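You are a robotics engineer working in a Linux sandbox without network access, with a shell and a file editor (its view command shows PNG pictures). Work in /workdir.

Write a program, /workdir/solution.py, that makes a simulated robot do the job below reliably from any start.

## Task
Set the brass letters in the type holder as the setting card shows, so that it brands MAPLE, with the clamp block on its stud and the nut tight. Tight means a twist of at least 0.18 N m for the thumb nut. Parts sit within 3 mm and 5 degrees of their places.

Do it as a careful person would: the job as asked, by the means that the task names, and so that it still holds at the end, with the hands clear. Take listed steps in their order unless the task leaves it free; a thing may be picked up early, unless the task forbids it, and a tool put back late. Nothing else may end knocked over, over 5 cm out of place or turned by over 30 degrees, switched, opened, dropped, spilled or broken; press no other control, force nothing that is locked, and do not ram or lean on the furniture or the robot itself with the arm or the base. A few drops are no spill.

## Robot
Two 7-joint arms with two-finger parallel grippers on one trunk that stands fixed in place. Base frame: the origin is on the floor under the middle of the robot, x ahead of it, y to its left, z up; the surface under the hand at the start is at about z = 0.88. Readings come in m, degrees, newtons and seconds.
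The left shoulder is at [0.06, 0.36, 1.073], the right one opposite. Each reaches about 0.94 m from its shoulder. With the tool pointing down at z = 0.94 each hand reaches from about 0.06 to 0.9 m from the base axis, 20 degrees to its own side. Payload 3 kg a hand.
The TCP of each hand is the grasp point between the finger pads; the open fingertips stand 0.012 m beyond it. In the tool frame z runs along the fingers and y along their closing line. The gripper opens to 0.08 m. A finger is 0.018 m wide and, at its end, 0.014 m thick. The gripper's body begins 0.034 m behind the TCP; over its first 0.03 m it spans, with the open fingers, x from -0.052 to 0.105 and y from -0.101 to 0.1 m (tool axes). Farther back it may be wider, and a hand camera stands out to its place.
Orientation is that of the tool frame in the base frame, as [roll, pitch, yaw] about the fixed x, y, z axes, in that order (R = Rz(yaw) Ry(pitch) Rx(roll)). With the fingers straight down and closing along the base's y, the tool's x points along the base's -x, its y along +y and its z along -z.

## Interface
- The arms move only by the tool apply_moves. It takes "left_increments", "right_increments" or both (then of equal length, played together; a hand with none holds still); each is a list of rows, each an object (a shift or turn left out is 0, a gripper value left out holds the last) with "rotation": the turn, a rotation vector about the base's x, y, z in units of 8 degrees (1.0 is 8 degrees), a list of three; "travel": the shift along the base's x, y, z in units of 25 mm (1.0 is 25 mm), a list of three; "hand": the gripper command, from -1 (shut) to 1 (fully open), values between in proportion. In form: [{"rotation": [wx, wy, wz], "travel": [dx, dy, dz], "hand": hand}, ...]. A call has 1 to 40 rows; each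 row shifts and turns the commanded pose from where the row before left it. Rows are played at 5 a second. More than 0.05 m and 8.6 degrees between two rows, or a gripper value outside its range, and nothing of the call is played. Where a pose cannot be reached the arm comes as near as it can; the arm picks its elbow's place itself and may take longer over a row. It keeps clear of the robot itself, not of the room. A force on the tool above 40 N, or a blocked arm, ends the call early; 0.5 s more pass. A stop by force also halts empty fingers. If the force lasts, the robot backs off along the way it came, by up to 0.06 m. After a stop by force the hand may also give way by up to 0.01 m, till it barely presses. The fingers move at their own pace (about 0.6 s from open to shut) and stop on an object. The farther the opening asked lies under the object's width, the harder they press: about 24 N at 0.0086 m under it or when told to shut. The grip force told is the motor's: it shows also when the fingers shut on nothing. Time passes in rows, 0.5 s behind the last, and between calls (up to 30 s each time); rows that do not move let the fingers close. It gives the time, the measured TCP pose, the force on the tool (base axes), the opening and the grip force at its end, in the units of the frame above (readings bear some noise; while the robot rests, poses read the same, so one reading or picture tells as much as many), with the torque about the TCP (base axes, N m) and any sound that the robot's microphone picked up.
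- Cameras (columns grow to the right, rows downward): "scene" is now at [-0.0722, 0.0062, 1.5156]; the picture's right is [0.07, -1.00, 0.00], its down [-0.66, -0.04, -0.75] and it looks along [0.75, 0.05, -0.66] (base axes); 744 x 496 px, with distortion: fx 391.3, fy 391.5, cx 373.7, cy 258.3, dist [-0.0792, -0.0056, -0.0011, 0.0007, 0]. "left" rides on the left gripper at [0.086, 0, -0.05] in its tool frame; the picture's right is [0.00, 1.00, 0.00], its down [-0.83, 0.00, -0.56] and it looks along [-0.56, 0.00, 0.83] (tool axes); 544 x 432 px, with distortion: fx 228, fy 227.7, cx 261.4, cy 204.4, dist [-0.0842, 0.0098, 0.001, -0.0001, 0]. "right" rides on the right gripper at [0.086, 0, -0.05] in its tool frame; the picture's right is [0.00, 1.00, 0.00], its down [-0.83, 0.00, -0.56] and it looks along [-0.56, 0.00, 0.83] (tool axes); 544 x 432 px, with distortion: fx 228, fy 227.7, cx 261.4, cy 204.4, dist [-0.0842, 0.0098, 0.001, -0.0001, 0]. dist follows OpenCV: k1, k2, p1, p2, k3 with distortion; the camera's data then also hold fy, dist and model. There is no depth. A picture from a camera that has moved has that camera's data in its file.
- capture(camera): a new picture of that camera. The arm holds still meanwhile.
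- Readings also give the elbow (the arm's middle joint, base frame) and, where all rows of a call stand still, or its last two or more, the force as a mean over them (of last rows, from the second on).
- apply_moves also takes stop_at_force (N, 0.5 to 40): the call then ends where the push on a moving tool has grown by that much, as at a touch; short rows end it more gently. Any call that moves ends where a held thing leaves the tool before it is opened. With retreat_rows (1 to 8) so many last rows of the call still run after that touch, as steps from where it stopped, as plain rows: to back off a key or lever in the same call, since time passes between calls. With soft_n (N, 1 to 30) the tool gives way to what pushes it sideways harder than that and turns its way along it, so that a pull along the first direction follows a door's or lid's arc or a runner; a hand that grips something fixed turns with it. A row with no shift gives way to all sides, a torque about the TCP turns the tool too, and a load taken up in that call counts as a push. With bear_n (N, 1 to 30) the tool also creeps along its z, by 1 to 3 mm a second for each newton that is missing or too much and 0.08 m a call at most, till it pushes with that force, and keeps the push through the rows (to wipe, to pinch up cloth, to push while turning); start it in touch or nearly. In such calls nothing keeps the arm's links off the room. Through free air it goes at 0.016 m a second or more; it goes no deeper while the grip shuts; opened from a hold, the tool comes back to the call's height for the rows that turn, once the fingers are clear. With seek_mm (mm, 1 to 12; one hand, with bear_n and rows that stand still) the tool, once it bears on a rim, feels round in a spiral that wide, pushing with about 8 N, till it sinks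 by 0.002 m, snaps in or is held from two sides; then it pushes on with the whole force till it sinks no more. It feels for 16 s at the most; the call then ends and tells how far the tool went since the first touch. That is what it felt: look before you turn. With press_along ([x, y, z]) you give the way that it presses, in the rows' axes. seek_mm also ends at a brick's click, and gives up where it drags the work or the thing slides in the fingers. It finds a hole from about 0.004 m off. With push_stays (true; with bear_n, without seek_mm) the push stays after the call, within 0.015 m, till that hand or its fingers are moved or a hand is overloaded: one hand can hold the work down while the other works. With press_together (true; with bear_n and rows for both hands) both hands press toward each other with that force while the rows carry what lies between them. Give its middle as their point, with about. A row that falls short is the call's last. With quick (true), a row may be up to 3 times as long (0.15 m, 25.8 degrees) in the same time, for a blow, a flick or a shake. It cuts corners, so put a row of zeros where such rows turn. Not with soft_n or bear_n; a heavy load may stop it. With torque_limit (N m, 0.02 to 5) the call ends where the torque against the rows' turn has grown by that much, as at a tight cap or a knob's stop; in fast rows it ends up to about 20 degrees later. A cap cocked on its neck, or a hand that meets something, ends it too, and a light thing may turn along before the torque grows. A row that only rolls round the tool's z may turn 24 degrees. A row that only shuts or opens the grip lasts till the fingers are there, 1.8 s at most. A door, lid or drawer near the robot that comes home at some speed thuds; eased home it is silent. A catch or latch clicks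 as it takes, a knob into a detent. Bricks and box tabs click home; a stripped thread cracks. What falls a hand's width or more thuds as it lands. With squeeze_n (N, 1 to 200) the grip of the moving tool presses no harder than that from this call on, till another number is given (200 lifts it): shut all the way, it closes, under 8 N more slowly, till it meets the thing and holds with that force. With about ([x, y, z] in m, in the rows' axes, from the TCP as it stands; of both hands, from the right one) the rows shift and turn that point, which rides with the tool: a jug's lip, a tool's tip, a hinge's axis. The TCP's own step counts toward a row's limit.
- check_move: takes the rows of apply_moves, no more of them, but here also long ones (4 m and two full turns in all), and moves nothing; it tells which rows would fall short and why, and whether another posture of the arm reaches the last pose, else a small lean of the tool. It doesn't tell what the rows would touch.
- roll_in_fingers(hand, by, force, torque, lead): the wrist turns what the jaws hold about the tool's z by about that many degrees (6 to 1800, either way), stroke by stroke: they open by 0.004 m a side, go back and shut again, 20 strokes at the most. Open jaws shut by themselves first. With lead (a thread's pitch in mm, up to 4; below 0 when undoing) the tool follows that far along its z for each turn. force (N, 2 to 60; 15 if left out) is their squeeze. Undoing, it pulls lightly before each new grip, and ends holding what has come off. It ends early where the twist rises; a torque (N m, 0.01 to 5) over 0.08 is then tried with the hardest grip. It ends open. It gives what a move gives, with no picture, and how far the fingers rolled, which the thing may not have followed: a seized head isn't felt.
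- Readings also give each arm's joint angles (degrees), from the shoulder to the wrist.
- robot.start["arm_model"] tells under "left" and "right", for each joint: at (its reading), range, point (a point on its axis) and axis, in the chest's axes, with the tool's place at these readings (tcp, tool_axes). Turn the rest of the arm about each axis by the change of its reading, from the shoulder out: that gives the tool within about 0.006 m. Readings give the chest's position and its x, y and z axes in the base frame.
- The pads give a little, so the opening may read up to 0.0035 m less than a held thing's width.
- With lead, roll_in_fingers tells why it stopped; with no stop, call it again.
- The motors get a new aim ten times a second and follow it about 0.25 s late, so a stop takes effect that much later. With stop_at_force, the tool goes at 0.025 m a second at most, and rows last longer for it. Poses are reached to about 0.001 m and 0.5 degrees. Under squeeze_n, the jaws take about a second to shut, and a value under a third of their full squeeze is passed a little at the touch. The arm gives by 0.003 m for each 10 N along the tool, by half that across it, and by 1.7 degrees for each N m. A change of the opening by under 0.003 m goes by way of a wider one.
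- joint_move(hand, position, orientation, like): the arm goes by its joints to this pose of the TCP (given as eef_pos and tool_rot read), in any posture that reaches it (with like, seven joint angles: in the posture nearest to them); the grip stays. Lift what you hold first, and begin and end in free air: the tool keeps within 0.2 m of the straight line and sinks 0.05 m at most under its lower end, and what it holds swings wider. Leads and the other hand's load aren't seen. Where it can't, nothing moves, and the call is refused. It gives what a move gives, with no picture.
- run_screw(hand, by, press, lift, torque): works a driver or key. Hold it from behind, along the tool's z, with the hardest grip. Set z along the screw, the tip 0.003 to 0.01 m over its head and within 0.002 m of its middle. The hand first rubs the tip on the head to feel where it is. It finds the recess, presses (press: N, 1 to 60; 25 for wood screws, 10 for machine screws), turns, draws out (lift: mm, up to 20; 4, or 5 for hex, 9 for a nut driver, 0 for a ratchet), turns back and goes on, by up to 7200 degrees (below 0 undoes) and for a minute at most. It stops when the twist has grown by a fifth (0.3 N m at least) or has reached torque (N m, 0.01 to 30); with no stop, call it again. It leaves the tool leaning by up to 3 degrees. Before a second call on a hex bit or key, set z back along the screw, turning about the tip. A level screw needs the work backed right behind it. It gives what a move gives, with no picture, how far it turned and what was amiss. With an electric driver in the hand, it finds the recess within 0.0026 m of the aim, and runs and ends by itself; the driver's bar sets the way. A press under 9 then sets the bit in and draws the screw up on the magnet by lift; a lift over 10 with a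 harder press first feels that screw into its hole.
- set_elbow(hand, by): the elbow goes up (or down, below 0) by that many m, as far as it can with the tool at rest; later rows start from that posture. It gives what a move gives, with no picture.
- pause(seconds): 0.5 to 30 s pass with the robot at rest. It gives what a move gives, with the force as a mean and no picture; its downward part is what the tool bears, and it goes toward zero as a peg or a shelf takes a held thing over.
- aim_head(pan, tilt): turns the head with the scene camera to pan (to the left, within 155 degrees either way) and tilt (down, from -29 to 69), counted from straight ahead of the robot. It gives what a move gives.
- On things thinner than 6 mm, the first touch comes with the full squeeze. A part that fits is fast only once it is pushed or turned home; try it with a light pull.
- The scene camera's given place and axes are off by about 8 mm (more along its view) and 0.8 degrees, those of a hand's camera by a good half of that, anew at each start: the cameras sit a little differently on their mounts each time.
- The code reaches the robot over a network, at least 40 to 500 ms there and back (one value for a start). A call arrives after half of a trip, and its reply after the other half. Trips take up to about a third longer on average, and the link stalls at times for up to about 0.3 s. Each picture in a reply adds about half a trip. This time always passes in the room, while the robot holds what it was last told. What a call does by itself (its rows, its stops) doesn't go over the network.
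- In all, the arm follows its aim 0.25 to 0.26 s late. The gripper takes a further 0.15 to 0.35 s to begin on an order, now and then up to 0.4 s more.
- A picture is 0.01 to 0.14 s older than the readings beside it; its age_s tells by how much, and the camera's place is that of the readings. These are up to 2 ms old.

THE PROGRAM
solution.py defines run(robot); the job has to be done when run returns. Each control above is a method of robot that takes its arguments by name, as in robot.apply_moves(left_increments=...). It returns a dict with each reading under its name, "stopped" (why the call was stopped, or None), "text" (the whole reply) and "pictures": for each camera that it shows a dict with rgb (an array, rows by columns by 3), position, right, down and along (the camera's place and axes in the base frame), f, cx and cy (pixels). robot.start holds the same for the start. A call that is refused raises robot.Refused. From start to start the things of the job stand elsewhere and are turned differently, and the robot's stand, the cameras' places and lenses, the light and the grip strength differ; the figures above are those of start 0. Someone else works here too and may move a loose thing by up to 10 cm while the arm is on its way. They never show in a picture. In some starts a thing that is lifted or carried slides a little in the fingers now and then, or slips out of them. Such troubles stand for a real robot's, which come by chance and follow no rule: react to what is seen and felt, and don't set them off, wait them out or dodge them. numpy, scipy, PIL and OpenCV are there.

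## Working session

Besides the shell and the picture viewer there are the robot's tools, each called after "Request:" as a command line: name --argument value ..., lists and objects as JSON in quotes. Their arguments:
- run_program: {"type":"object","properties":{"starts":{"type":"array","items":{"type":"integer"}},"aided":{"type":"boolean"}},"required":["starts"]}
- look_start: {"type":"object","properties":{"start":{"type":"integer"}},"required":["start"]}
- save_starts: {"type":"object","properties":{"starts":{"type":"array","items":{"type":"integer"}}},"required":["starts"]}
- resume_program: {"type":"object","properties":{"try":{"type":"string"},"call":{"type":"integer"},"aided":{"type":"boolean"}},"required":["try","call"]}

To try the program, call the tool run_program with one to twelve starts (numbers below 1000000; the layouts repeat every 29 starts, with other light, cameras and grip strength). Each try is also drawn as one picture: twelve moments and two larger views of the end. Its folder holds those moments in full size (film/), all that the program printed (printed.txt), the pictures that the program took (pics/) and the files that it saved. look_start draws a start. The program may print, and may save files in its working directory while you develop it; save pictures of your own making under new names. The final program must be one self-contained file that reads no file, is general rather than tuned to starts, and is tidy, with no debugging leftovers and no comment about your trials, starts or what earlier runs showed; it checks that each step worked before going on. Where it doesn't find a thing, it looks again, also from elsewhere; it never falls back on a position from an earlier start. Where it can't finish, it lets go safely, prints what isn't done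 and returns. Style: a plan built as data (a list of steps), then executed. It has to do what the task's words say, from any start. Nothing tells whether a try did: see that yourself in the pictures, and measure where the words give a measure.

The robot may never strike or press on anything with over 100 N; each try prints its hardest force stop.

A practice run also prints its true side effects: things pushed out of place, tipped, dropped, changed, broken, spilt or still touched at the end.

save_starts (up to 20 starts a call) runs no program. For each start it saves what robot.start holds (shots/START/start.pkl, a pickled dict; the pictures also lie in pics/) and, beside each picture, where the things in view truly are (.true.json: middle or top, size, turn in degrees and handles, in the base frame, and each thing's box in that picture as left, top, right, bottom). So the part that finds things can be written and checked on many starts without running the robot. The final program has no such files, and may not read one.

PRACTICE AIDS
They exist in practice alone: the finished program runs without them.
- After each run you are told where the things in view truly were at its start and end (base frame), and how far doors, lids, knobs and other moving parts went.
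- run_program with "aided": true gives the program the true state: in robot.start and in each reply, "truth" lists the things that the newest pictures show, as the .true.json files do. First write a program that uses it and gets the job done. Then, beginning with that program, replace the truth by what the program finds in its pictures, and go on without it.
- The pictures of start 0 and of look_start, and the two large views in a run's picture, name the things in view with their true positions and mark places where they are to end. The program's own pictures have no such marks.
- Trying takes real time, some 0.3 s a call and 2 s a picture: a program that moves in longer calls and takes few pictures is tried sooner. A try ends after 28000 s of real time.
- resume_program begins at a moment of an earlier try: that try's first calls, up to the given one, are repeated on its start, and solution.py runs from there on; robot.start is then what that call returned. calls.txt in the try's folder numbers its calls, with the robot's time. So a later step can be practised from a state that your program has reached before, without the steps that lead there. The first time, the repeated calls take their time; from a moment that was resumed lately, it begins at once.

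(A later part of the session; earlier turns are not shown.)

Request:
run_program --starts '[2,4,9,10,11,18]' --aided true

```text
start 2: the program ran to its end; ended at 59 s after 28 calls; force stops 0; side effects: none; picture: runs/012_start2/film.png
truly, at the start (base frame, m): letter e type middle [0.723, -0.14, 0.891], turned -100.0 degrees; letter l type middle [0.485, -0.169, 0.893], turned -138.0 degrees; letter p type middle [0.619, -0.011, 0.893], turned 25.0 degrees; letter a type middle [0.546, -0.204, 0.893], turned 46.0 degrees; letter m type middle [0.579, 0.035, 0.893], turned -162.0 degrees; clamp block middle [0.54, -0.267, 0.886], turned 137.0 degrees; thumb nut middle [0.599, -0.259, 0.887], turned -141.0 degrees; setting card middle [0.602, 0.161, 0.922], turned -89.0 degrees; vice jaw middle [0.49, -0.4, 0.95], slid to 0.0 (shut 0.0, open 0.08); letter h type middle [0.67, -0.019, 0.901], turned -92.0 degrees; vice screw bar middle [0.415, -0.4, 0.926], turned to 0.0 degrees (shut 0.0, open 200.0); type holder middle [0.555, -0.08, 0.903], turned -90.0 degrees; letter s type middle [0.67, -0.163, 0.901], turned -88.0 degrees; bare ash butter board middle [0.815, 0.145, 0.886], turned 0.0 degrees; type board middle [0.67, -0.115, 0.884], turned -90.0 degrees; bench scale tare button middle [0.784, -0.255, 0.899], slid to -0.0 (shut 0.0, open 0.002)
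truly, at the end (base frame, m): letter e type middle [0.723, -0.14, 0.891], turned -100.0 degrees; letter l type middle [0.485, -0.169, 0.893], turned -138.0 degrees; letter p type middle [0.619, -0.011, 0.893], turned 25.0 degrees; letter a type middle [0.546, -0.204, 0.893], turned 46.0 degrees; letter m type middle [0.579, 0.035, 0.893], turned -162.0 degrees; clamp block middle [0.54, -0.267, 0.886], turned 137.0 degrees; thumb nut middle [0.599, -0.259, 0.887], turned -141.0 degrees; type holder middle [0.555, -0.08, 0.903], turned -90.0 degrees; letter h type middle [0.67, -0.019, 0.901], turned -92.0 degrees; type board middle [0.67, -0.115, 0.884], turned -90.0 degrees; letter s type middle [0.67, -0.163, 0.901], turned -88.0 degrees; setting card middle [0.602, 0.161, 0.922], turned -89.0 degrees; bench scale tare button middle [0.784, -0.255, 0.899], slid to -0.0 (shut 0.0, open 0.002); vice jaw middle [0.49, -0.4, 0.95], slid to 0.0 (shut 0.0, open 0.08); wax drawer middle [0.666, -0.227, 0.723], slid to 0.0 (shut 0.0, open 0.33); bench scale middle [0.87, -0.2, 0.889], turned -90.0 degrees
truly, parts that move: vice jaw slides from 0 (shut) to 80 (open) mm: 0 at the start, 0 to 0 on the way, 0 at the end; vice screw bar turns from 0 (shut) to 200 (open) degrees: 0 at the start, 0 to 0 on the way, 0 at the end; bench scale tare button slides from 0 (shut) to 2 (open) mm: -0 at the start, -0 to -0 on the way, -0 at the end; wax drawer slides from 0 (shut) to 330 (open) mm: 0 at the start, 0 to 0 on the way, 0 at the end
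Traceback (most recent call last):
  File "solution.py", line 1649, in run
    try: _run(rec)
         ~~~~^^^^^
  File "solution.py", line 1574, in run
    if not attempt(robot, steps[0].do, job):
           ~~~~~~~^^^^^^^^^^^^^^^^^^^^^^^^^
  File "solution.py", line 1561, in attempt
    action(*arguments)
    ~~~~~~^^^^^^^^^^^^
  File "solution.py", line 1472, in set_letter
    move = self.fetch(name)
  File "solution.py", line 1424, in fetch
    move = self.choose(self.locate(name), self.bench.place(name, HOME[name]), 2.5 + 2 * moves)
                       ~~~~~~~~~~~^^^^^^
  File "solution.py", line 1622, in f
    try: r = _g(self, *a, **k)
             ~~^^^^^^^^^^^^^^^
  File "solution.py", line 1326, in locate
    places = [self.last_seen[name]] * (name in self.last_seen)
              ~~~~~~~~~~~~~~^^^^^^
KeyError: 'E'

last seen E[125,168,-22] L[138,-70,-22] P[-36,64,-22] A[138,-9,-22] M[-122,24,-22] clamp[143,-15,-22] nut[126,44,-34]
calls 28 clock 58 cpu 37

start 4: the program ran to its end; ended at 61 s after 28 calls; force stops 0; side effects: none; picture: runs/012_start4/film.png
truly, at the start (base frame, m): letter e type middle [0.825, -0.031, 0.891], turned -93.0 degrees; letter l type middle [0.811, 0.209, 0.893], turned 95.0 degrees; letter p type middle [0.82, 0.13, 0.893], turned 62.0 degrees; letter a type middle [0.613, -0.108, 0.893], turned 129.0 degrees; letter m type middle [0.711, -0.044, 0.891], turned 178.0 degrees; clamp block middle [0.673, -0.164, 0.886], turned 178.0 degrees; thumb nut middle [0.717, 0.018, 0.887], turned 1.0 degrees; vice jaw middle [0.59, -0.3, 0.95], slid to 0.0 (shut 0.0, open 0.08); vice screw bar middle [0.515, -0.3, 0.926], turned to 0.0 degrees (shut 0.0, open 200.0); setting card middle [0.674,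 0.245, 0.922], turned -88.0 degrees; letter s type middle [0.77, -0.063, 0.901], turned -88.0 degrees; type holder middle [0.655, 0.02, 0.903], turned -90.0 degrees; pasteboard care card middle [0.855, -0.3, 0.88], turned -86.0 degrees; type board middle [0.77, -0.015, 0.884], turned -90.0 degrees; bench scale tare button middle [0.884, -0.155, 0.899], slid to -0.0 (shut 0.0, open 0.002); letter h type middle [0.77, 0.081, 0.901], turned -92.0 degrees
truly, at the end (base frame, m): letter e type middle [0.825, -0.031, 0.891], turned -93.0 degrees; letter l type middle [0.811, 0.209, 0.893], turned 95.0 degrees; letter p type middle [0.82, 0.13, 0.893], turned 62.0 degrees; letter a type middle [0.613, -0.108, 0.893], turned 129.0 degrees; letter m type middle [0.711, -0.044, 0.891], turned 178.0 degrees; clamp block middle [0.673, -0.164, 0.886], turned 178.0 degrees; thumb nut middle [0.717, 0.018, 0.887], turned 1.0 degrees; type holder middle [0.655, 0.02, 0.903], turned -90.0 degrees; letter h type middle [0.77, 0.081, 0.901], turned -92.0 degrees; type board middle [0.77, -0.015, 0.884], turned -90.0 degrees; letter s type middle [0.77, -0.063, 0.901], turned -88.0 degrees; setting card middle [0.674, 0.245, 0.922], turned -88.0 degrees; bench scale tare button middle [0.884, -0.155, 0.899], slid to -0.0 (shut 0.0, open 0.002); wax drawer middle [0.766, -0.127, 0.723], slid to 0.0 (shut 0.0, open 0.33); vice jaw middle [0.59, -0.3, 0.95], slid to 0.0 (shut 0.0, open 0.08); bare ash butter board middle [0.915, 0.245, 0.886], turned 0.0 degrees
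truly, parts that move: vice jaw slides from 0 (shut) to 80 (open) mm: 0 at the start, 0 to 0 on the way, 0 at the end; vice screw bar turns from 0 (shut) to 200 (open) degrees: 0 at the start, 0 to 0 on the way, 0 at the end; bench scale tare button slides from 0 (shut) to 2 (open) mm: -0 at the start, -0 to -0 on the way, -0 at the end; abrasives drawer slides from 0 (shut) to 330 (open) mm: 0 at the start, 0 to 0 on the way, 0 at the end; wax drawer slides from 0 (shut) to 330 (open) mm: 0 at the start, 0 to 0 on the way, 0 at the end
Traceback (most recent call last):
  File "solution.py", line 1649, in run
    try: _run(rec)
         ~~~~^^^^^
  File "solution.py", line 1574, in run
    if not attempt(robot, steps[0].do, job):
           ~~~~~~~^^^^^^^^^^^^^^^^^^^^^^^^^
  File "solution.py", line 1561, in attempt
    action(*arguments)
    ~~~~~~^^^^^^^^^^^^
  File "solution.py", line 1472, in set_letter
    move = self.fetch(name)
  File "solution.py", line 1424, in fetch
    move = self.choose(self.locate(name), self.bench.place(name, HOME[name]), 2.5 + 2 * moves)
                       ~~~~~~~~~~~^^^^^^
  File "solution.py", line 1622, in f
    try: r = _g(self, *a, **k)
             ~~^^^^^^^^^^^^^^^
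  File "solution.py", line 1326, in locate
    places = [self.last_seen[name]] * (name in self.last_seen)
              ~~~~~~~~~~~~~~^^^^^^
KeyError: 'E'

last seen E[116,170,-22] L[-140,156,-22] P[-77,165,-22] A[142,-42,-22] M[57,56,-22] clamp[140,18,-22] nut[-51,62,-34]
calls 28 clock 60 cpu 39

start 9: the program ran to its end; ended at 269 s after 101 calls; force stops 0; side effects: none; picture: runs/012_start9/film.png
truly, at the start (base frame, m): letter e type middle [0.662, 0.214, 0.893], turned -146.0 degrees; letter l type middle [0.666, 0.051, 0.887], turned -168.0 degrees; letter p type middle [0.664, 0.14, 0.893], turned 32.0 degrees; letter a type middle [0.642, -0.017, 0.901], turned -96.0 degrees; letter m type middle [0.565, 0.141, 0.893], turned -155.0 degrees; clamp block middle [0.471, -0.175, 0.886], turned -108.0 degrees; thumb nut middle [0.544, -0.153, 0.887], turned 90.0 degrees; setting card middle [0.507, 0.261, 0.922], turned -107.0 degrees; vice jaw middle [0.44, -0.3, 0.95], slid to 0.0 (shut 0.0, open 0.08); letter h type middle [0.62, 0.081, 0.901], turned -92.0 degrees; vice screw bar middle [0.365, -0.3, 0.926], turned to 0.0 degrees (shut 0.0, open 200.0); letter s type middle [0.62, -0.063, 0.901], turned -88.0 degrees; type holder middle [0.505, 0.02, 0.903], turned -90.0 degrees; bare ash butter board middle [0.765, 0.245, 0.886], turned 0.0 degrees; type board middle [0.62, -0.015, 0.884], turned -90.0 degrees; bench scale tare button middle [0.734, -0.155, 0.899], slid to -0.0 (shut 0.0, open 0.002)
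truly, at the end (base frame, m): letter e type middle [0.603, 0.247, 0.893], turned -146.0 degrees; letter l type middle [0.488, -0.109, 0.893], turned 180.0 degrees; letter p type middle [0.664, 0.14, 0.893], turned 32.0 degrees; letter a type middle [0.642, -0.017, 0.901], turned -96.0 degrees; letter m type middle [0.565, 0.141, 0.893], turned -155.0 degrees; clamp block middle [0.471, -0.175, 0.886], turned -108.0 degrees; thumb nut middle [0.544, -0.153, 0.887], turned 90.0 degrees; vice screw bar middle [0.365, -0.3, 0.926], turned to 0.0 degrees (shut 0.0, open 200.0); vice jaw middle [0.44, -0.3, 0.95], slid to 0.0 (shut 0.0, open 0.08)
truly, parts that move: vice jaw slides from 0 (shut) to 80 (open) mm: 0 at the start, 0 to 0 on the way, 0 at the end; vice screw bar turns from 0 (shut) to 200 (open) degrees: 0 at the start, 0 to 0 on the way, 0 at the end; bench scale tare button slides from 0 (shut) to 2 (open) mm: -0 at the start, -0 to -0 on the way, -0 at the end; wax drawer slides from 0 (shut) to 330 (open) mm: 0 at the start, 0 to 0 on the way, 0 at the end; abrasives drawer slides from 0 (shut) to 330 (open) mm: 0 at the start, 0 to 0 on the way, 0 at the end
Hitch: the E is not where it was.
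Hitch: the E has left the fingers.
Hitch: no hand can get at the E.
Hitch: no hand can get at the E.
Hitch: no hand can get at the E.
Hitch: no hand can get at the E.
Hitch: no hand can get at the E.
Hitch: no hand can get at the E.
Hitch: 1.0299999999999998 is not a number from -1 to 1.
Hitch: 1.0299999999999998 is not a number from -1 to 1.
Hitch: 1.0299999999999998 is not a number from -1 to 1.
Not done: set the letter E; set the letter L; set the letter P; set the letter A; set the letter M; put the clamp block on its stud; start the nut on the stud; tighten the nut.
last seen E[-162,98,-22] L[178,-17,-22] P[-87,159,-22] A[52,137,-14] M[-128,60,-22] clamp[151,-34,-22] nut[120,39,-34]
calls 101 clock 269 cpu 70

start 10: the program ran to its end; ended at 1366 s after 569 calls; force stops 0; side effects: none; picture: runs/012_start10/film.png
truly, at the start (base frame, m): letter e type middle [0.437, -0.06, 0.893], turned 141.0 degrees; letter l type middle [0.666, 0.092, 0.893], turned -110.0 degrees; letter p type middle [0.503, 0.304, 0.893], turned -80.0 degrees; letter a type middle [0.557, -0.078, 0.893], turned -103.0 degrees; letter m type middle [0.55, -0.025, 0.893], turned -179.0 degrees; clamp block middle [0.49, -0.056, 0.886], turned -74.0 degrees; thumb nut middle [0.466, 0.003, 0.887], turned -26.0 degrees; vice jaw middle [0.44, -0.2, 0.95], slid to 0.0 (shut 0.0, open 0.08); vice screw bar middle [0.365, -0.2, 0.926], turned to 0.0 degrees (shut 0.0, open 200.0); setting card middle [0.604, 0.366, 0.922], turned -72.0 degrees; letter h type middle [0.62, 0.181, 0.901], turned -92.0 degrees; pasteboard care card middle [0.705, -0.2, 0.88], turned -86.0 degrees; type holder middle [0.505, 0.12, 0.903], turned -90.0 degrees; letter s type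 middle [0.62, 0.037, 0.901], turned -88.0 degrees; bench scale tare button middle [0.734, -0.055, 0.899], slid to -0.0 (shut 0.0, open 0.002); type board middle [0.62, 0.085, 0.884], turned -90.0 degrees
truly, at the end (base frame, m): letter e type middle [0.505, 0.184, 0.915], turned -90.0 degrees; letter l type middle [0.505, 0.168, 0.915], turned -90.0 degrees; letter p type middle [0.477, 0.299, 0.891], turned -80.0 degrees; letter a type middle [0.557, -0.078, 0.893], turned -103.0 degrees; letter m type middle [0.548, -0.024, 0.893], turned 180.0 degrees; clamp block middle [0.49, -0.056, 0.886], turned -74.0 degrees; thumb nut middle [0.466, 0.003, 0.887], turned -26.0 degrees
truly, parts that move: vice jaw slides from 0 (shut) to 80 (open) mm: 0 at the start, 0 to 0 on the way, 0 at the end; vice screw bar turns from 0 (shut) to 200 (open) degrees: 0 at the start, 0 to 0 on the way, 0 at the end; bench scale tare button slides from 0 (shut) to 2 (open) mm: -0 at the start, -0 to -0 on the way, -0 at the end; wax drawer slides from 0 (shut) to 330 (open) mm: 0 at the start, 0 to 0 on the way, 0 at the end; dial turns from 0 (shut) to 355 (open) degrees: 0 at the start, 0 to 0 on the way, 0 at the end; abrasives drawer slides from 0 (shut) to 330 (open) mm: 0 at the start, 0 to 0 on the way, 0 at the end
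Hitch: the E has left the fingers.
Hitch: the P has left the fingers.
Hitch: the P is not to be found.
Hitch: the P is not to be found.
Hitch: the P is not to be found.
Hitch: the P is not to be found.
Hitch: the P is not to be found.
Hitch: the P is not to be found.
Hitch: the P is not to be found.
Hitch: 1.1549999999999998 is not a number from -1 to 1.
Hitch: 1.1549999999999998 is not a number from -1 to 1.
Hitch: 1.1549999999999998 is not a number from -1 to 1.
Not done: set the letter P; set the letter A; set the letter M; put the clamp block on its stud; start the nut on the stud; tighten the nut.
last seen E[1,0,0] L[1,0,0] P[-146,-28,-22] A[212,52,-22] M[137,43,-22] clamp[132,-15,-22] nut[64,-39,-34]
calls 569 clock 1366 cpu 2174

start 11: the program ran to its end; ended at 215 s after 102 calls; force stops 0; side effects: none; picture: runs/012_start11/film.png
truly, at the start (base frame, m): letter e type middle [0.674, -0.023, 0.893], turned -139.0 degrees; letter l type middle [0.772, -0.011, 0.887], turned 12.0 degrees; letter p type middle [0.631, -0.155, 0.893], turned -52.0 degrees; letter a type middle [0.573, -0.159, 0.893], turned 76.0 degrees; letter m type middle [0.766, 0.023, 0.893], turned -159.0 degrees; clamp block middle [0.6, -0.103, 0.886], turned -36.0 degrees; thumb nut middle [0.664, -0.1, 0.887], turned -166.0 degrees; vice jaw middle [0.54, -0.3, 0.95], slid to 0.0 (shut 0.0, open 0.08); vice screw bar middle [0.465, -0.3, 0.926], turned to 0.0 degrees (shut 0.0, open 200.0); setting card middle [0.626, 0.221, 0.922], turned -97.0 degrees; type holder middle [0.605, 0.02, 0.903], turned -90.0 degrees; pasteboard care card middle [0.805, -0.3, 0.88], turned -86.0 degrees; letter h type middle [0.72, 0.081, 0.901], turned -92.0 degrees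; letter s type middle [0.72, -0.063, 0.901], turned -88.0 degrees; bench scale tare button middle [0.834, -0.155, 0.899], slid to -0.0 (shut 0.0, open 0.002); type board middle [0.72, -0.015, 0.884], turned -90.0 degrees
truly, at the end (base frame, m): letter e type middle [0.605, 0.084, 0.915], turned -90.0 degrees; letter l type middle [0.772, -0.011, 0.887], turned 12.0 degrees; letter p type middle [0.631, -0.155, 0.893], turned -52.0 degrees; letter a type middle [0.573, -0.159, 0.893], turned 76.0 degrees; letter m type middle [0.766, 0.023, 0.893], turned -159.0 degrees; clamp block middle [0.6, -0.103, 0.886], turned -36.0 degrees; thumb nut middle [0.664, -0.1, 0.887], turned -166.0 degrees; type holder middle [0.605, 0.02, 0.903], turned -90.0 degrees; setting card middle [0.626, 0.221, 0.922], turned -97.0 degrees; letter h type middle [0.72, 0.081, 0.901], turned -92.0 degrees; type board middle [0.72, -0.015, 0.884], turned -90.0 degrees; letter s type middle [0.72, -0.063, 0.901], turned -88.0 degrees; abrasives drawer middle [0.716, 0.273, 0.723], slid to 0.0 (shut 0.0, open 0.33); bare ash butter board middle [0.865, 0.245, 0.886], turned 0.0 degrees; wax drawer middle [0.716, -0.127, 0.723], slid to 0.0 (shut 0.0, open 0.33); bench scale tare button middle [0.834, -0.155, 0.899], slid to -0.0 (shut 0.0, open 0.002)
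truly, parts that move: vice jaw slides from 0 (shut) to 80 (open) mm: 0 at the start, 0 to 0 on the way, 0 at the end; vice screw bar turns from 0 (shut) to 200 (open) degrees: 0 at the start, 0 to 0 on the way, 0 at the end; bench scale tare button slides from 0 (shut) to 2 (open) mm: -0 at the start, -0 to -0 on the way, -0 at the end; abrasives drawer slides from 0 (shut) to 330 (open) mm: 0 at the start, 0 to 0 on the way, 0 at the end; wax drawer slides from 0 (shut) to 330 (open) mm: 0 at the start, 0 to 0 on the way, 0 at the end
Hitch: the E does not sit right.
Hitch: the E does not sit right.
Traceback (most recent call last):
  File "solution.py", line 1649, in run
    try: _run(rec)
         ~~~~^^^^^
  File "solution.py", line 1574, in run
    if not attempt(robot, steps[0].do, job):
           ~~~~~~~^^^^^^^^^^^^^^^^^^^^^^^^^
  File "solution.py", line 1561, in attempt
    action(*arguments)
    ~~~~~~^^^^^^^^^^^^
  File "solution.py", line 1472, in set_letter
    move = self.fetch(name)
  File "solution.py", line 1424, in fetch
    move = self.choose(self.locate(name), self.bench.place(name, HOME[name]), 2.5 + 2 * moves)
                       ~~~~~~~~~~~^^^^^^
  File "solution.py", line 1622, in f
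    try: r = _g(self, *a, **k)
             ~~^^^^^^^^^^^^^^^
  File "solution.py", line 1326, in locate
    places = [self.last_seen[name]] * (name in self.last_seen)
              ~~~~~~~~~~~~~~^^^^^^
KeyError: 'L'

last seen E[1,0,0] L[80,167,-22] P[208,26,-22] A[193,-32,-22] M[-10,161,-22] clamp[79,-5,-22] nut[66,59,-34]
calls 102 clock 214 cpu 49

start 18: the program ran to its end; ended at 26 s after 15 calls; force stops 0; side effects: none; picture: runs/012_start18/film.png
truly, at the start (base frame, m): letter e type middle [0.574, 0.259, 0.893], turned 109.0 degrees; letter l type middle [0.488, 0.457, 0.893], turned -39.0 degrees; letter p type middle [0.469, 0.619, 0.893], turned -115.0 degrees; letter a type middle [0.398, 0.531, 0.893], turned -134.0 degrees; letter m type middle [0.636, 0.313, 0.893], turned 146.0 degrees; clamp block middle [0.55, 0.311, 0.886], turned 157.0 degrees; thumb nut middle [0.577, 0.352, 0.887], turned 44.0 degrees; vice screw bar middle [0.576, 0.081, 0.926], turned to 0.0 degrees (shut 0.0, open 200.0); vice jaw middle [0.629, 0.134, 0.95], slid to 0.0 (shut 0.0, open 0.08); type holder middle [0.449, 0.407, 0.903], turned -45.0 degrees; letter h type middle [0.487, 0.531, 0.901], turned -47.0 degrees; setting card middle [0.314, 0.638, 0.922], turned -48.0 degrees; type board middle [0.555, 0.463, 0.884], turned -45.0 degrees; letter s type middle [0.589, 0.429, 0.901], turned -43.0 degrees; bare ash butter board middle [0.474, 0.75, 0.886], turned 45.0 degrees
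truly, at the end (base frame, m): letter e type middle [0.574, 0.259, 0.893], turned 109.0 degrees; letter l type middle [0.488, 0.457, 0.893], turned -39.0 degrees; letter p type middle [0.469, 0.619, 0.893], turned -115.0 degrees; letter a type middle [0.398, 0.531, 0.893], turned -134.0 degrees; letter m type middle [0.636, 0.313, 0.893], turned 146.0 degrees; clamp block middle [0.55, 0.311, 0.886], turned 157.0 degrees; thumb nut middle [0.577, 0.352, 0.887], turned 44.0 degrees; type holder middle [0.449, 0.407, 0.903], turned -45.0 degrees; letter h type middle [0.487, 0.531, 0.901], turned -47.0 degrees; type board middle [0.555, 0.463, 0.884], turned -45.0 degrees; letter s type middle [0.589, 0.429, 0.901], turned -43.0 degrees; setting card middle [0.314, 0.638, 0.922], turned -48.0 degrees; bench scale tare button middle [0.735, 0.445, 0.899], slid to -0.0 (shut 0.0, open 0.002); wax drawer middle [0.631, 0.381, 0.723], slid to 0.0 (shut 0.0, open 0.33); vice jaw middle [0.629, 0.134, 0.95], slid to 0.0 (shut 0.0, open 0.08); bench scale middle [0.757, 0.544, 0.889], turned -45.0 degrees
truly, parts that move: vice screw bar turns from 0 (shut) to 200 (open) degrees: 0 at the start, 0 to 0 on the way, 0 at the end; vice jaw slides from 0 (shut) to 80 (open) mm: 0 at the start, 0 to 0 on the way, 0 at the end; bench scale tare button slides from 0 (shut) to 2 (open) mm: -0 at the start, -0 to -0 on the way, -0 at the end; wax drawer slides from 0 (shut) to 330 (open) mm: 0 at the start, 0 to 0 on the way, 0 at the end
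Traceback (most recent call last):
  File "solution.py", line 1649, in run
    try: _run(rec)
         ~~~~^^^^^
  File "solution.py", line 1574, in run
    if not attempt(robot, steps[0].do, job):
           ~~~~~~~^^^^^^^^^^^^^^^^^^^^^^^^^
  File "solution.py", line 1561, in attempt
    action(*arguments)
    ~~~~~~^^^^^^^^^^^^
  File "solution.py", line 1472, in set_letter
    move = self.fetch(name)
  File "solution.py", line 1424, in fetch
    move = self.choose(self.locate(name), self.bench.place(name, HOME[name]), 2.5 + 2 * moves)
                       ~~~~~~~~~~~^^^^^^
  File "solution.py", line 1622, in f
    try: r = _g(self, *a, **k)
             ~~^^^^^^^^^^^^^^^
  File "solution.py", line 1326, in locate
    places = [self.last_seen[name]] * (name in self.last_seen)
              ~~~~~~~~~~~~~~^^^^^^
KeyError: 'E'

last seen E[258,-16,-22] L[41,63,-22] P[-103,164,-22] A[-109,52,-22] M[192,66,-22] clamp[95,4,-22] nut[76,52,-34]
calls 15 clock 25 cpu 20
```

```bash
cd /workdir; cat > tr.sh <<'E'
#!/bin/sh
# tr.sh run from to [pattern to drop]
awk -v a=$2 -v b=$3 '$1>=a && $1<=b' /workdir/runs/$1/trace.txt | grep -v "check [lr].*every\|> take_in\|> follow\|> choose\|> confirm\|> bring\|> put_d\|capture\|look_at_holder view\|> locate${4:+\|$4}" | sed 's/0\.\([0-9]\)/.\1/g; s/, /,/g; s/stopped in row \([0-9]*\) ([a-z]* hand): /STOP\1 /; s/the force on the tool changed.*/force/; s/   */ /g' | cut -c1-${W:-210}
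E
chmod +x tr.sh; ./tr.sh 012_start11 44 100 take_in; echo; W=400 ./tr.sh 012_start9 28 92 apply
```

```text
 44 113 apply r 17 {'stop_at_force': 2.5} [.6051,.0779,.9274] [18.0,-.1,-9.1] F [-1.3,-.3,-.7] M .0 w .0211 43.5 STOP8 force
 45 115 apply r 12 {'stop_at_force': 5} [.6052,.0781,.9273] [179.9,-.1,-9.1] F [-3.0,-.7,.5] M .0 w .0211 43.8 STOP4 force
 46 116 apply r 3 {'squeeze_n': 40} [.6063,.078,.9268] [179.9,-.1,-9.1] F [-.3,.0,.2] M .01 w .0344 .0 
 47 118 apply r 6 [.6052,.0791,.9572] [179.9,-.1,-9.1] F [-.2,.2,.4] M .04 w .0344 .0 
 47 118 > check_row
 47 118 > look_at_holder -.0645
 49 122 apply r 16 [.5495,.0852,.9892] [18.0,.2,.0] F [.1,.2,.0] M .04 w .0344 .0 
 50 122 < follow_holder holder[.6045,.0201,.88] -9.0 s.78/.19
 50 122 ! check_row the E does not sit right
 50 122 > recover
 51 125 apply r 3 {'squeeze_n': 40} [.5495,.0853,.9892] [18.0,.2,-.1] F [.1,.5,.0] M .02 w .0423 .1 
 52 127 apply r 6 [.5504,.0837,1.018] [18.0,.2,-.1] F [-.4,.3,.4] M .02 w .0423 .0 
 52 127 < locate E[.6051,.081,.902] -89.7 s.91/.13
 53 127 < choose <right E[.6051,.081,.902] -89.7 s.91/.13 P[.6052,.079,.928] 90 0 o.034 -> P[.6045,.0826,.928] 90 0 c.1 seat>
 54 131 apply r 15 [.6056,.0785,.973] [18.0,.0,-89.6] F [-.3,.5,.2] M .04 w .0345 .1 
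 55 131 < confirm E[.6053,.08,.902] -89.7 s.88/.18
 56 136 apply r 3 [.6054,.0763,.9462] [18.0,.0,-89.6] F [.1,-.6,.1] M .0 w .0345 .0 
 57 137 apply r 3 [.6059,.0787,.9465] [18.0,.0,-89.6] F [-.1,.0,.1] M -.02 w .0345 .1 
 58 138 apply r 3 [.605,.0783,.9465] [18.0,.0,-89.6] F [-.1,.3,1.2] M .01 w .0345 .1 
 59 140 apply r 3 [.6052,.0784,.9451] [18.0,.0,-89.6] F [-.6,.1,.2] M -.02 w .0345 .0 
 60 142 apply r 8 {'stop_at_force': 4} [.605,.0789,.9286] [18.0,.0,-89.6] F [-.5,.1,.4] M -.02 w .0345 .0 
 61 144 apply r 3 {'squeeze_n': 40} [.605,.0789,.9286] [18.0,.0,-89.6] F [.0,-.1,.2] M .0 w .0211 44.5 
 62 146 apply r 5 [.6051,.0801,.9493] [18.0,.0,-89.6] F [-.4,.3,-.6] M -.01 w .0211 44.2 
 63 147 apply r 3 [.6052,.0791,.951] [18.0,.0,-89.6] F [.1,-.8,-.3] M .02 w .0211 44.0 
 64 149 apply r 4 [.6034,.0834,.969] [18.0,.0,-89.6] F [.4,.2,.2] M .03 w .0211 44.3 
 65 149 HELD E [-.5 .4 -.1] tilt 0
 65 149 < follow_holder holder[.605,.0201,.88] -9.1 s.80/.14
 66 151 apply r 5 [.6037,.0755,.9443] [18.0,.0,-9.1] F [-.5,.4,-1.6] M -.03 w .0211 43.8 
 67 152 apply r 3 [.605,.0763,.944] [18.0,.0,-9.1] F [-.3,-.4,-1.4] M -.05 w .0211 43.5 
 67 152 < bring_over P[.605,.0765,.9286] 90 0
 68 154 apply r 11 {'stop_at_force': 4} [.6065,.0766,.9404] [18.0,.0,-9.1] F [-.1,.4,.5] M .01 w .0211 43.7 STOP5 force
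 69 158 apply r 3 {'bear_n': 8,'seek_mm': 4} [.605,.0752,.9285] [18.0,.0,-9.1] F [.7,-.2,1.1] M .0 w .0211 43.8 STOP3 it sank and bears again,or is held from two sides; the com the right tool went since the fir
 70 159 apply r 3 {'stop_at_force': 4} [.605,.0752,.9285] [-179.9,.0,-9.1] F [-.3,-.5,2.3] M .02 w .0211 44.0 
 71 161 apply r 3 [.6054,.0753,.9285] [18.0,.0,-9.1] F [-2.4,.3,.0] M .03 w .0211 44.0 
 72 162 apply r 19 {'stop_at_force': 2.5} [.6054,.0752,.9285] [18.0,.0,-9.1] F [-.6,-1.1,-.5] M -.02 w .0211 44.0 STOP3 force
 73 164 apply r 19 {'stop_at_force': 5} [.6051,.0773,.9286] [18.0,.0,-9.1] F [-.9,-.4,.3] M -.01 w .0211 44.4 STOP5 force
 74 165 apply r 3 {'squeeze_n': 40} [.6051,.0773,.9286] [18.0,.0,-9.1] F [.0,.1,.5] M .01 w .0344 .1 
 75 167 apply r 6 [.6048,.0769,.9587] [18.0,.0,-9.1] F [-.2,.1,.4] M .0 w .0344 .1 
 75 167 > check_row
 75 167 > look_at_holder -.0645
 77 172 apply r 16 [.5488,.0848,.9891] [-179.9,.0,.0] F [-.3,-.4,.5] M .01 w .0344 .0 
 78 172 < follow_holder holder[.6045,.02,.88] -89.9 s.80/.19
 78 172 ! check_row the E does not sit right
 78 172 > recover
 79 174 apply r 3 {'squeeze_n': 40} [.5488,.0848,.9891] [-179.9,.0,.0] F [-.4,-.9,.3] M -.03 w .0422 .1 
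 80 176 apply r 6 [.5497,.0846,1.0188] [-179.9,.0,.0] F [.2,-.6,.3] M -.02 w .0422 .0 
 80 176 < locate E[.6051,.0794,.902] -9.0 s.91/.13
 81 176 < choose <right E[.6051,.0794,.902] -9.0 s.91/.13 P[.6051,.0774,.928] 90 0 o.034 -> P[.6044,.0825,.928] 90 0 c.1 seat>
 82 180 apply r 15 [.6044,.0771,.9727] [-179.9,.1,-89.9] F [.0,-.7,-.5] M -.04 w .0343 .0 
 83 180 < confirm E[.6051,.0788,.902] -9.6 s.90/.18
 84 184 apply r 3 [.6032,.0757,.9461] [-179.9,.1,-9.3] F [.1,-1.2,.4] M .01 w .0343 .1 
 85 186 apply r 3 [.6052,.0764,.9458] [-179.9,.1,-9.4] F [.3,-.4,.5] M .01 w .0343 .1 
 86 188 apply r 8 {'stop_at_force': 4} [.6054,.077,.928] [-179.9,.1,-9.4] F [-.3,.1,.3] M -.04 w .0343 .1 
 87 190 apply r 3 {'squeeze_n': 40} [.6053,.077,.9281] [-179.9,.1,-9.4] F [-.4,-.1,-.1] M .01 w .0212 43.8 
 88 191 apply r 5 [.6066,.077,.9496] [-179.9,.1,-9.4] F [.6,.4,-.8] M -.03 w .0212 44.3 
 89 193 apply r 3 [.6053,.0771,.9511] [-179.9,.1,-9.4] F [-.1,.1,-1.6] M -.03 w .0212 44.3 
 90 194 apply r 4 [.6031,.083,.9701] [-179.9,.1,-89.9] F [-.4,-.3,-1.0] M -.05 w .0212 44.8 
 91 194 HELD E [-1.2 .1 .5] tilt 0
 91 194 < follow_holder holder[.605,.02,.88] -9.1 s.79/.14
 92 197 apply r 5 [.6062,.0769,.9439] [-179.9,.1,-89.9] F [.1,-.4,-.4] M -.01 w .0212 44.0 
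 93 198 apply r 3 [.6052,.0757,.9435] [-179.9,.1,-89.9] F [1.3,.7,-1.3] M .03 w .0212 43.9 
 93 198 < bring_over P[.605,.0757,.9281] 90 0
 94 201 apply r 11 {'stop_at_force': 4} [.6053,.0748,.928] [-179.9,.1,-89.9] F [-.3,.8,.2] M .0 w .0212 43.6 STOP10 force
 95 202 apply r 3 [.6054,.0749,.9287] [-179.9,.1,-89.9] F [-.2,-.1,-1.3] M -.03 w .0212 43.8 
 96 204 apply r 18 {'stop_at_force': 2.5} [.6054,.0768,.928] [-179.9,.1,-89.9] F [-1.1,.8,-1.1] M .0 w .0212 44.2 STOP6 force
 97 207 apply r 15 {'stop_at_force': 5} [.6055,.0817,.9287] [-179.9,.1,-89.9] F [-.3,-.5,.6] M .01 w .0212 44.4 STOP11 force
 98 208 apply r 3 {'squeeze_n': 40} [.6054,.0815,.9277] [-179.9,.1,-89.9] F [.1,-.4,-.6] M .0 w .0343 .0 
 99 210 apply r 6 [.6053,.0827,.9585] [-179.9,.1,-89.9] F [-.2,-1.8,.6] M -.02 w .0343 .0 
 99 210 > check_row
 99 210 > look_at_holder -.0645

 28 56 < calibrate [-.0024,-.0018,-.0058,-.0035,.0059,.0039]
 28 56 > map_fixtures [view,view,view,view,view,view,view,view]
 28 56 < map_fixtures [holder[.505,.0198,.88] -9.0 s.67/.18,board[.621,-.0158,.88] 27.1 s.56/.24,card[.5077,.2619,.88] 253.3 s.81/.33,vice[.4963,-.3042,.88] 27.3 s.42/.47,scale[.8457,-.1041,.88] 266.6 s.32/.81]
 28 56 < take_in [S[.6198,-.0635,.888] -89.3 s.85/.49,A[.6414,-.0176,.888] -97.4 s.92/.45,E[.6618,.2134,.88] -147.5 s.80/.43,P[.6641,.1396,.88] 31.2 s.88/.41,H[.62,.0806,.888] -92.5 s.91/.35,M[.5648,.1408,.88] -155.5 s.93/.29,block[.6626,.0513,.88] 15.3 s.77/.43 [21.1 18.6 20. ] face=False]
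 28 56 < take_in [E[.6618,.2134,.88] -147.5 s.80/.43,P[.6641,.1396,.88] 31.2 s.88/.41,S[.6196,-.0629,.888] 92.2 s.91/.38,A[.6413,-.0173,.888] -96.8 s.92/.38,H[.62,.0807,.888] -91.4 s.93/.31,M[.5647,.1409,.88] -156.0 s.90/.27,block[.6607,.0501,.88] 2.3 s.63/.39 [15.5 19.2 20. ] face=False]
 28 56 < take_in [E[.6618,.2134,.88] -147.5 s.80/.43,P[.6641,.1396,.88] 31.2 s.88/.41,S[.6196,-.0629,.888] 92.2 s.91/.38,A[.6413,-.0173,.888] -96.8 s.92/.38,H[.62,.0807,.888] -91.4 s.93/.31,M[.5647,.1409,.88] -156.0 s.90/.27,block[.6607,.0501,.88] 2.3 s.63/.39 [15.5 19.2 20. ] face=False]
 28 56 < take_in [E[.6618,.2134,.88] -147.5 s.80/.43,P[.6641,.1396,.88] 31.2 s.88/.41,S[.6196,-.0629,.888] 92.2 s.91/.38,H[.62,.0807,.888] -91.4 s.93/.31,M[.5647,.1409,.88] -156.0 s.90/.27,block[.6607,.0501,.88] 2.3 s.63/.39 [15.5 19.2 20. ] face=False,A[.6415,-.0175,.888] -97.6 s.92/.35]
 28 56 < take_in [E[.6618,.2134,.88] -147.5 s.80/.43,P[.6641,.1396,.88] 31.2 s.88/.41,H[.62,.0807,.888] -91.4 s.93/.31,M[.5647,.1409,.88] -156.0 s.90/.27,block[.6607,.0501,.88] 2.3 s.63/.39 [15.5 19.2 20. ] face=False,A[.6415,-.0175,.888] -97.6 s.92/.35,S[.6202,-.0635,.888] 91.6 s.93/.35,clamp[.472,-.1755,.88] -107.3 s.90/.31,nut[.5447,-.1537,.88] -1.5 s.87/.31]
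 28 56 < take_in [E[.6618,.2134,.88] -147.5 s.80/.43,P[.6641,.1396,.88] 31.2 s.88/.41,H[.62,.0807,.888] -91.4 s.93/.31,M[.5647,.1409,.88] -156.0 s.90/.27,block[.6607,.0501,.88] 2.3 s.63/.39 [15.5 19.2 20. ] face=False,A[.6415,-.0175,.888] -97.6 s.92/.35,clamp[.472,-.1755,.88] -107.3 s.90/.31,nut[.5447,-.1537,.88] -1.5 s.87/.31,S[.6199,-.0631,.888] -87.3 s.91/.34]
 28 56 < take_in [E[.6618,.2134,.88] -147.5 s.80/.43,P[.6641,.1396,.88] 31.2 s.88/.41,H[.62,.0807,.888] -91.4 s.93/.31,M[.5647,.1409,.88] -156.0 s.90/.27,block[.6607,.0501,.88] 2.3 s.63/.39 [15.5 19.2 20. ] face=False,A[.6415,-.0175,.888] -97.6 s.92/.35,clamp[.472,-.1755,.88] -107.3 s.90/.31,nut[.5447,-.1537,.88] -1.5 s.87/.31,S[.6199,-.0631,.888] -87.3 s.91/.34]
 28 56 < take_in [E[.6618,.2134,.88] -147.5 s.80/.43,P[.6641,.1396,.88] 31.2 s.88/.41,H[.62,.0807,.888] -91.4 s.93/.31,M[.5647,.1409,.88] -156.0 s.90/.27,block[.6607,.0501,.88] 2.3 s.63/.39 [15.5 19.2 20. ] face=False,A[.6415,-.0175,.888] -97.6 s.92/.35,clamp[.472,-.1755,.88] -107.3 s.90/.31,nut[.5447,-.1537,.88] -1.5 s.87/.31,S[.6199,-.0631,.888] -87.3 s.91/.34]
 28 56 < locate E[.6618,.2134,.88] -147.5 s.80/.43
 30 92 < choose <left E[.6618,.2134,.88] -147.5 s.80/.43 P[.6618,.2134,.906] -148 0 o.034 -> P[.4571,.1438,.906] -100 0 c2.1 shift>
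 32 99 < take_in [H[.62,.0807,.888] -91.4 s.93/.31,M[.5647,.1409,.88] -156.0 s.90/.27,block[.6607,.0501,.88] 2.3 s.63/.39 [15.5 19.2 20. ] face=False,A[.6415,-.0175,.888] -97.6 s.92/.35,clamp[.472,-.1755,.88] -107.3 s.90/.31,nut[.5447,-.1537,.88] -1.5 s.87/.31,S[.6199,-.0631,.888] -87.3 s.91/.34,E[.6091,.2826,.88] -146.6 s.83/.26,P[.6647,.1401,.88] 32.3 s.84/.28]
 32 99 ! confirm the E is not where it was
 32 99 > recover
 34 105 < locate E[.6091,.2826,.88] -146.6 s.83/.26
 35 105 < choose <left E[.6091,.2826,.88] -146.6 s.83/.26 P[.6105,.2835,.9088] 33 28 o.034 -> P[.5542,-.0952,.9088] 40 28 c2.2 shift>
 37 114 < take_in [H[.62,.0807,.888] -91.4 s.93/.31,block[.6607,.0501,.88] 2.3 s.63/.39 [15.5 19.2 20. ] face=False,A[.6415,-.0175,.888] -97.6 s.92/.35,clamp[.472,-.1755,.88] -107.3 s.90/.31,nut[.5447,-.1537,.88] -1.5 s.87/.31,S[.6199,-.0631,.888] -87.3 s.91/.34,P[.6647,.1401,.88] 32.3 s.84/.28,M[.5645,.1412,.88] -156.6 s.93/.23,E[.6076,.2827,.88] -147.2 s.97/.16]
 37 114 < confirm E[.6076,.2827,.88] -147.2 s.97/.16
 46 133 ! put_down the E has left the fingers
 46 133 > recover
 48 137 > examine block[.6607,.0501,.88] 2.3 s.63/.39 [15.5 19.2 20. ] face=False
 51 141 < take_in [clamp[.472,-.1755,.88] -107.3 s.90/.31,nut[.5447,-.1537,.88] -1.5 s.87/.31,M[.5645,.1412,.88] -156.6 s.93/.23,S[.62,-.0625,.888] -91.1 s.87/.26,A[.642,-.0168,.888] -96.2 s.93/.18,P[.6643,.14,.88] 31.9 s.94/.18,H[.6202,.0812,.888] -91.8 s.97/.13,block[.6646,.0517,.88] 14.7 s.83/.15 [23.4 20. 20. ] face=False]
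 64 177 < examine block[.6649,.0511,.88] 14.8 s.76/.16 [25. 21.1 15.8] face=True
 64 177 < locate block[.6649,.0511,.88] 14.8 s.76/.16 [25. 21.1 15.8] face=True
 66 188 < choose <left block[.6649,.0511,.88] 14.8 s.76/.16 [25. 21.1 15.8] face=True P[.6716,.0529,.8969] -165 -15 o.033 -> P[.4865,-.1082,.9037] -180 57 c3.8 shift>
 68 196 < confirm block[.6649,.0511,.88] 14.8 s.76/.16 [25. 21.1 15.8] face=True
 84 230 < take_in [M[.5645,.1412,.88] -156.6 s.93/.23,S[.62,-.0625,.888] -91.1 s.87/.26,A[.642,-.0168,.888] -96.2 s.93/.18,P[.6643,.14,.88] 31.9 s.94/.18,H[.6202,.0812,.888] -91.8 s.97/.13,L[.4874,-.1091,.88] -18.2 s.98/.15,clamp[.4713,-.175,.88] -107.9 s.89/.21,nut[.544,-.1534,.88] -.1 s.90/.22]
 87 237 < take_in [S[.62,-.0625,.888] -91.1 s.87/.26,A[.642,-.0168,.888] -96.2 s.93/.18,P[.6643,.14,.88] 31.9 s.94/.18,H[.6202,.0812,.888] -91.8 s.97/.13,L[.4874,-.1091,.88] -18.2 s.98/.15,clamp[.4713,-.175,.88] -107.9 s.89/.21,nut[.544,-.1534,.88] -.1 s.90/.22,E[.6029,.2466,.88] -146.1 s.96/.21,M[.5648,.1413,.88] -155.8 s.97/.19]
 87 237 < locate E[.6029,.2466,.88] -146.1 s.96/.21
 87 237 ! choose no hand can get at the E
 87 237 > recover
 89 245 < locate E[.6029,.2466,.88] -146.1 s.96/.21
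 89 245 ! choose no hand can get at the E
 89 245 > recover
 91 249 < locate E[.6029,.2466,.88] -146.1 s.96/.21
 91 249 ! choose no hand can get at the E
 91 249 > recover
```

```bash
cd /workdir && cat > tr.sh <<'E'
#!/bin/sh
# tr.sh run from to [pattern to drop]
awk -v a=$2 -v b=$3 '$1>=a && $1<=b' /workdir/runs/$1/trace.txt | grep -v "check [lr].*every\|> take_in\|> follow\|> choose\|> confirm\|> bring\|> put_d\|capture\|look_at_holder\|> check_row\|> locate\|> map_f${4:+\|$4}" | sed 's/\b0\.\([0-9]\)/.\1/g; s/, /,/g; s/stopped in row \([0-9]*\) ([a-z]* hand): /STOP\1 /; s/the force on the tool changed.*/force/; s/it sank and bears.*touch:/sank/; s/stop_at_force/f/; s/   */ /g' | cut -c1-${W:-210}
E
./tr.sh 012_start9 38 47 take_in; echo; ./tr.sh 012_start10 28 48 take_in; grep -n "left the fingers" runs/012_start10/trace.txt
```

```text
 38 118 apply l 3 [.6089,.2841,.9242] [-179.9,-28.1,-147.3] F [.6,.5,.4] M -.05 w .034 .1 
 39 119 apply l 3 [.6091,.283,.9256] [-179.9,-28.1,-147.3] F [-.3,-.8,-.3] M .01 w .034 .0 
 40 121 apply l 3 [.6091,.2831,.9255] [-179.9,-28.1,-147.3] F [.0,-.4,-.2] M -.03 w .034 .1 
 41 122 apply l 3 [.608,.2836,.9252] [-179.9,-28.1,-147.3] F [.6,-.5,-.3] M .0 w .034 .0 
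 42 125 apply l 8 {'f': 4} [.6082,.2832,.9089] [-179.9,-28.1,-147.3] F [.4,-.5,1.1] M .01 w .034 .1 
 43 127 apply l 3 {'squeeze_n': 40} [.6081,.2833,.9089] [-179.9,-28.1,-147.3] F [1.0,.1,-.3] M .0 w .0216 40.2 
 44 129 apply l 5 [.6079,.2835,.9287] [-179.9,-28.1,-147.3] F [-.7,.3,-.7] M .01 w .0216 39.6 
 45 130 apply l 4 [.6088,.2841,.9592] [-179.9,-28.1,-147.3] F [-.1,.4,-.4] M -.03 w .0216 39.5 
 46 133 apply l 24 [.5923,.1639,.9581] [179.7,-28.1,-145.1] F [-.9,-.9,-.1] M -.02 w .0001 30.1 STOP8 the held thing left the tool; the commanded pose is now the 
 46 133 ! put_down the E has left the fingers
 46 133 > recover
 47 135 apply l 3 {'squeeze_n': 40} [.593,.1652,.958] [179.7,-28.1,-145.0] F [.4,.1,-.4] M -.04 w .03 .0 

 28 50 < calibrate [-.0018,.0014,.001,.0023,.0043,-.0032]
 28 50 < map_fixtures [holder[.5049,.1199,.88] -89.9 s0.69/.17,board[.621,.0844,.88] 270.3 s0.60/.22,card[.6042,.3667,.88] 288.2 s0.91/.38,vice[.4945,-.2035,.88] 270.3 s0.47/.45,scale[.842,-.0026,.88] 267.1 s0.
 28 50 < locate E[.4373,-.0602,.88] 141.7 s0.93/.29
 29 87 apply r 30 [.298,-.5799,1.1697] [180.0,.1,-179.8] F [.8,-.4,-.4] M -.01 w .0799 .1 
 30 87 < choose <left E[.4373,-.0602,.88] 141.7 s0.93/.29 P[.4378,-.0595,.9079] -128 -15 o0.028 -> P[.6011,-.1151,.9079] -80 -15 c2.1 shift>
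 31 94 apply l 30 [.4395,-.0588,.9531] [179.8,15.1,51.7] F [.1,-1.3,-.8] M .01 w .0285 .0 
 32 94 < confirm E[.4373,-.0603,.88] 141.3 s0.84/.20
 33 97 apply l 3 [.4387,-.0592,.9251] [179.8,15.1,51.2] F [.5,.1,-.8] M .0 w .0285 .2 
 34 98 apply l 3 [.4376,-.0594,.9253] [179.8,15.1,51.2] F [-.6,.0,.2] M -.02 w .0285 .1 
 35 101 apply l 8 {'f': 4} [.4377,-.0595,.9079] [179.8,15.1,51.2] F [-.3,-.1,.0] M -.02 w .0285 .1 
 36 102 apply l 3 {'squeeze_n': 40} [.4377,-.0595,.908] [179.8,15.1,51.2] F [.2,.9,.8] M .0 w .0153 42.9 
 37 104 apply l 5 [.4376,-.0591,.9281] [179.8,15.1,51.2] F [-.4,.6,-.1] M .01 w .0153 43.3 
 38 106 apply l 6 [.438,-.0593,.9799] [179.8,15.1,51.2] F [-.5,.0,-.7] M .0 w .0153 43.3 
 39 110 apply l 15 [.6006,-.1152,.9193] [-179.8,15.1,100.1] F [.5,-.5,-1.2] M -.01 w .0154 42.4 
 40 112 apply l 12 {'f': 3} [.6006,-.1154,.9095] [-179.8,15.0,100.0] F [.9,.7,-.5] M -.01 w .0154 42.6 STOP9 force
 41 114 apply l 3 {'squeeze_n': 40} [.6006,-.1153,.9096] [-179.8,15.0,100.0] F [-.4,.3,.1] M .0 w .0283 .0 
 42 116 apply l 6 [.6004,-.115,.9394] [179.7,15.0,99.9] F [-.4,-.2,.3] M .01 w .0283 .1 
 44 117 apply l 3 [.6,-.1151,.9458] [179.7,15.0,99.9] F [-.3,-.4,-.9] M .02 w .0283 .1 
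 45 120 apply l 9 [.647,-.1564,1.004] [179.8,15.0,138.6] F [.0,-.4,.5] M .0 w .0283 .0 
 46 120 < locate E[.6005,-.1163,.88] -169.7 s0.97/.16
 47 120 < choose <left E[.6005,-.1163,.88] -169.7 s0.97/.16 P[.5986,-.1166,.906] -170 0 o0.034 -> P[.5049,.1824,.928] -90 0 c0.4 seat>
 48 127 apply l 21 [.5991,-.1175,.9514] [179.9,-.1,10.2] F [-.5,.5,-.6] M .0 w .0343 .1 
98: 55  140 ! bring_over the E has left the fingers
233:128  271 ! bring_over the P has left the fingers
```

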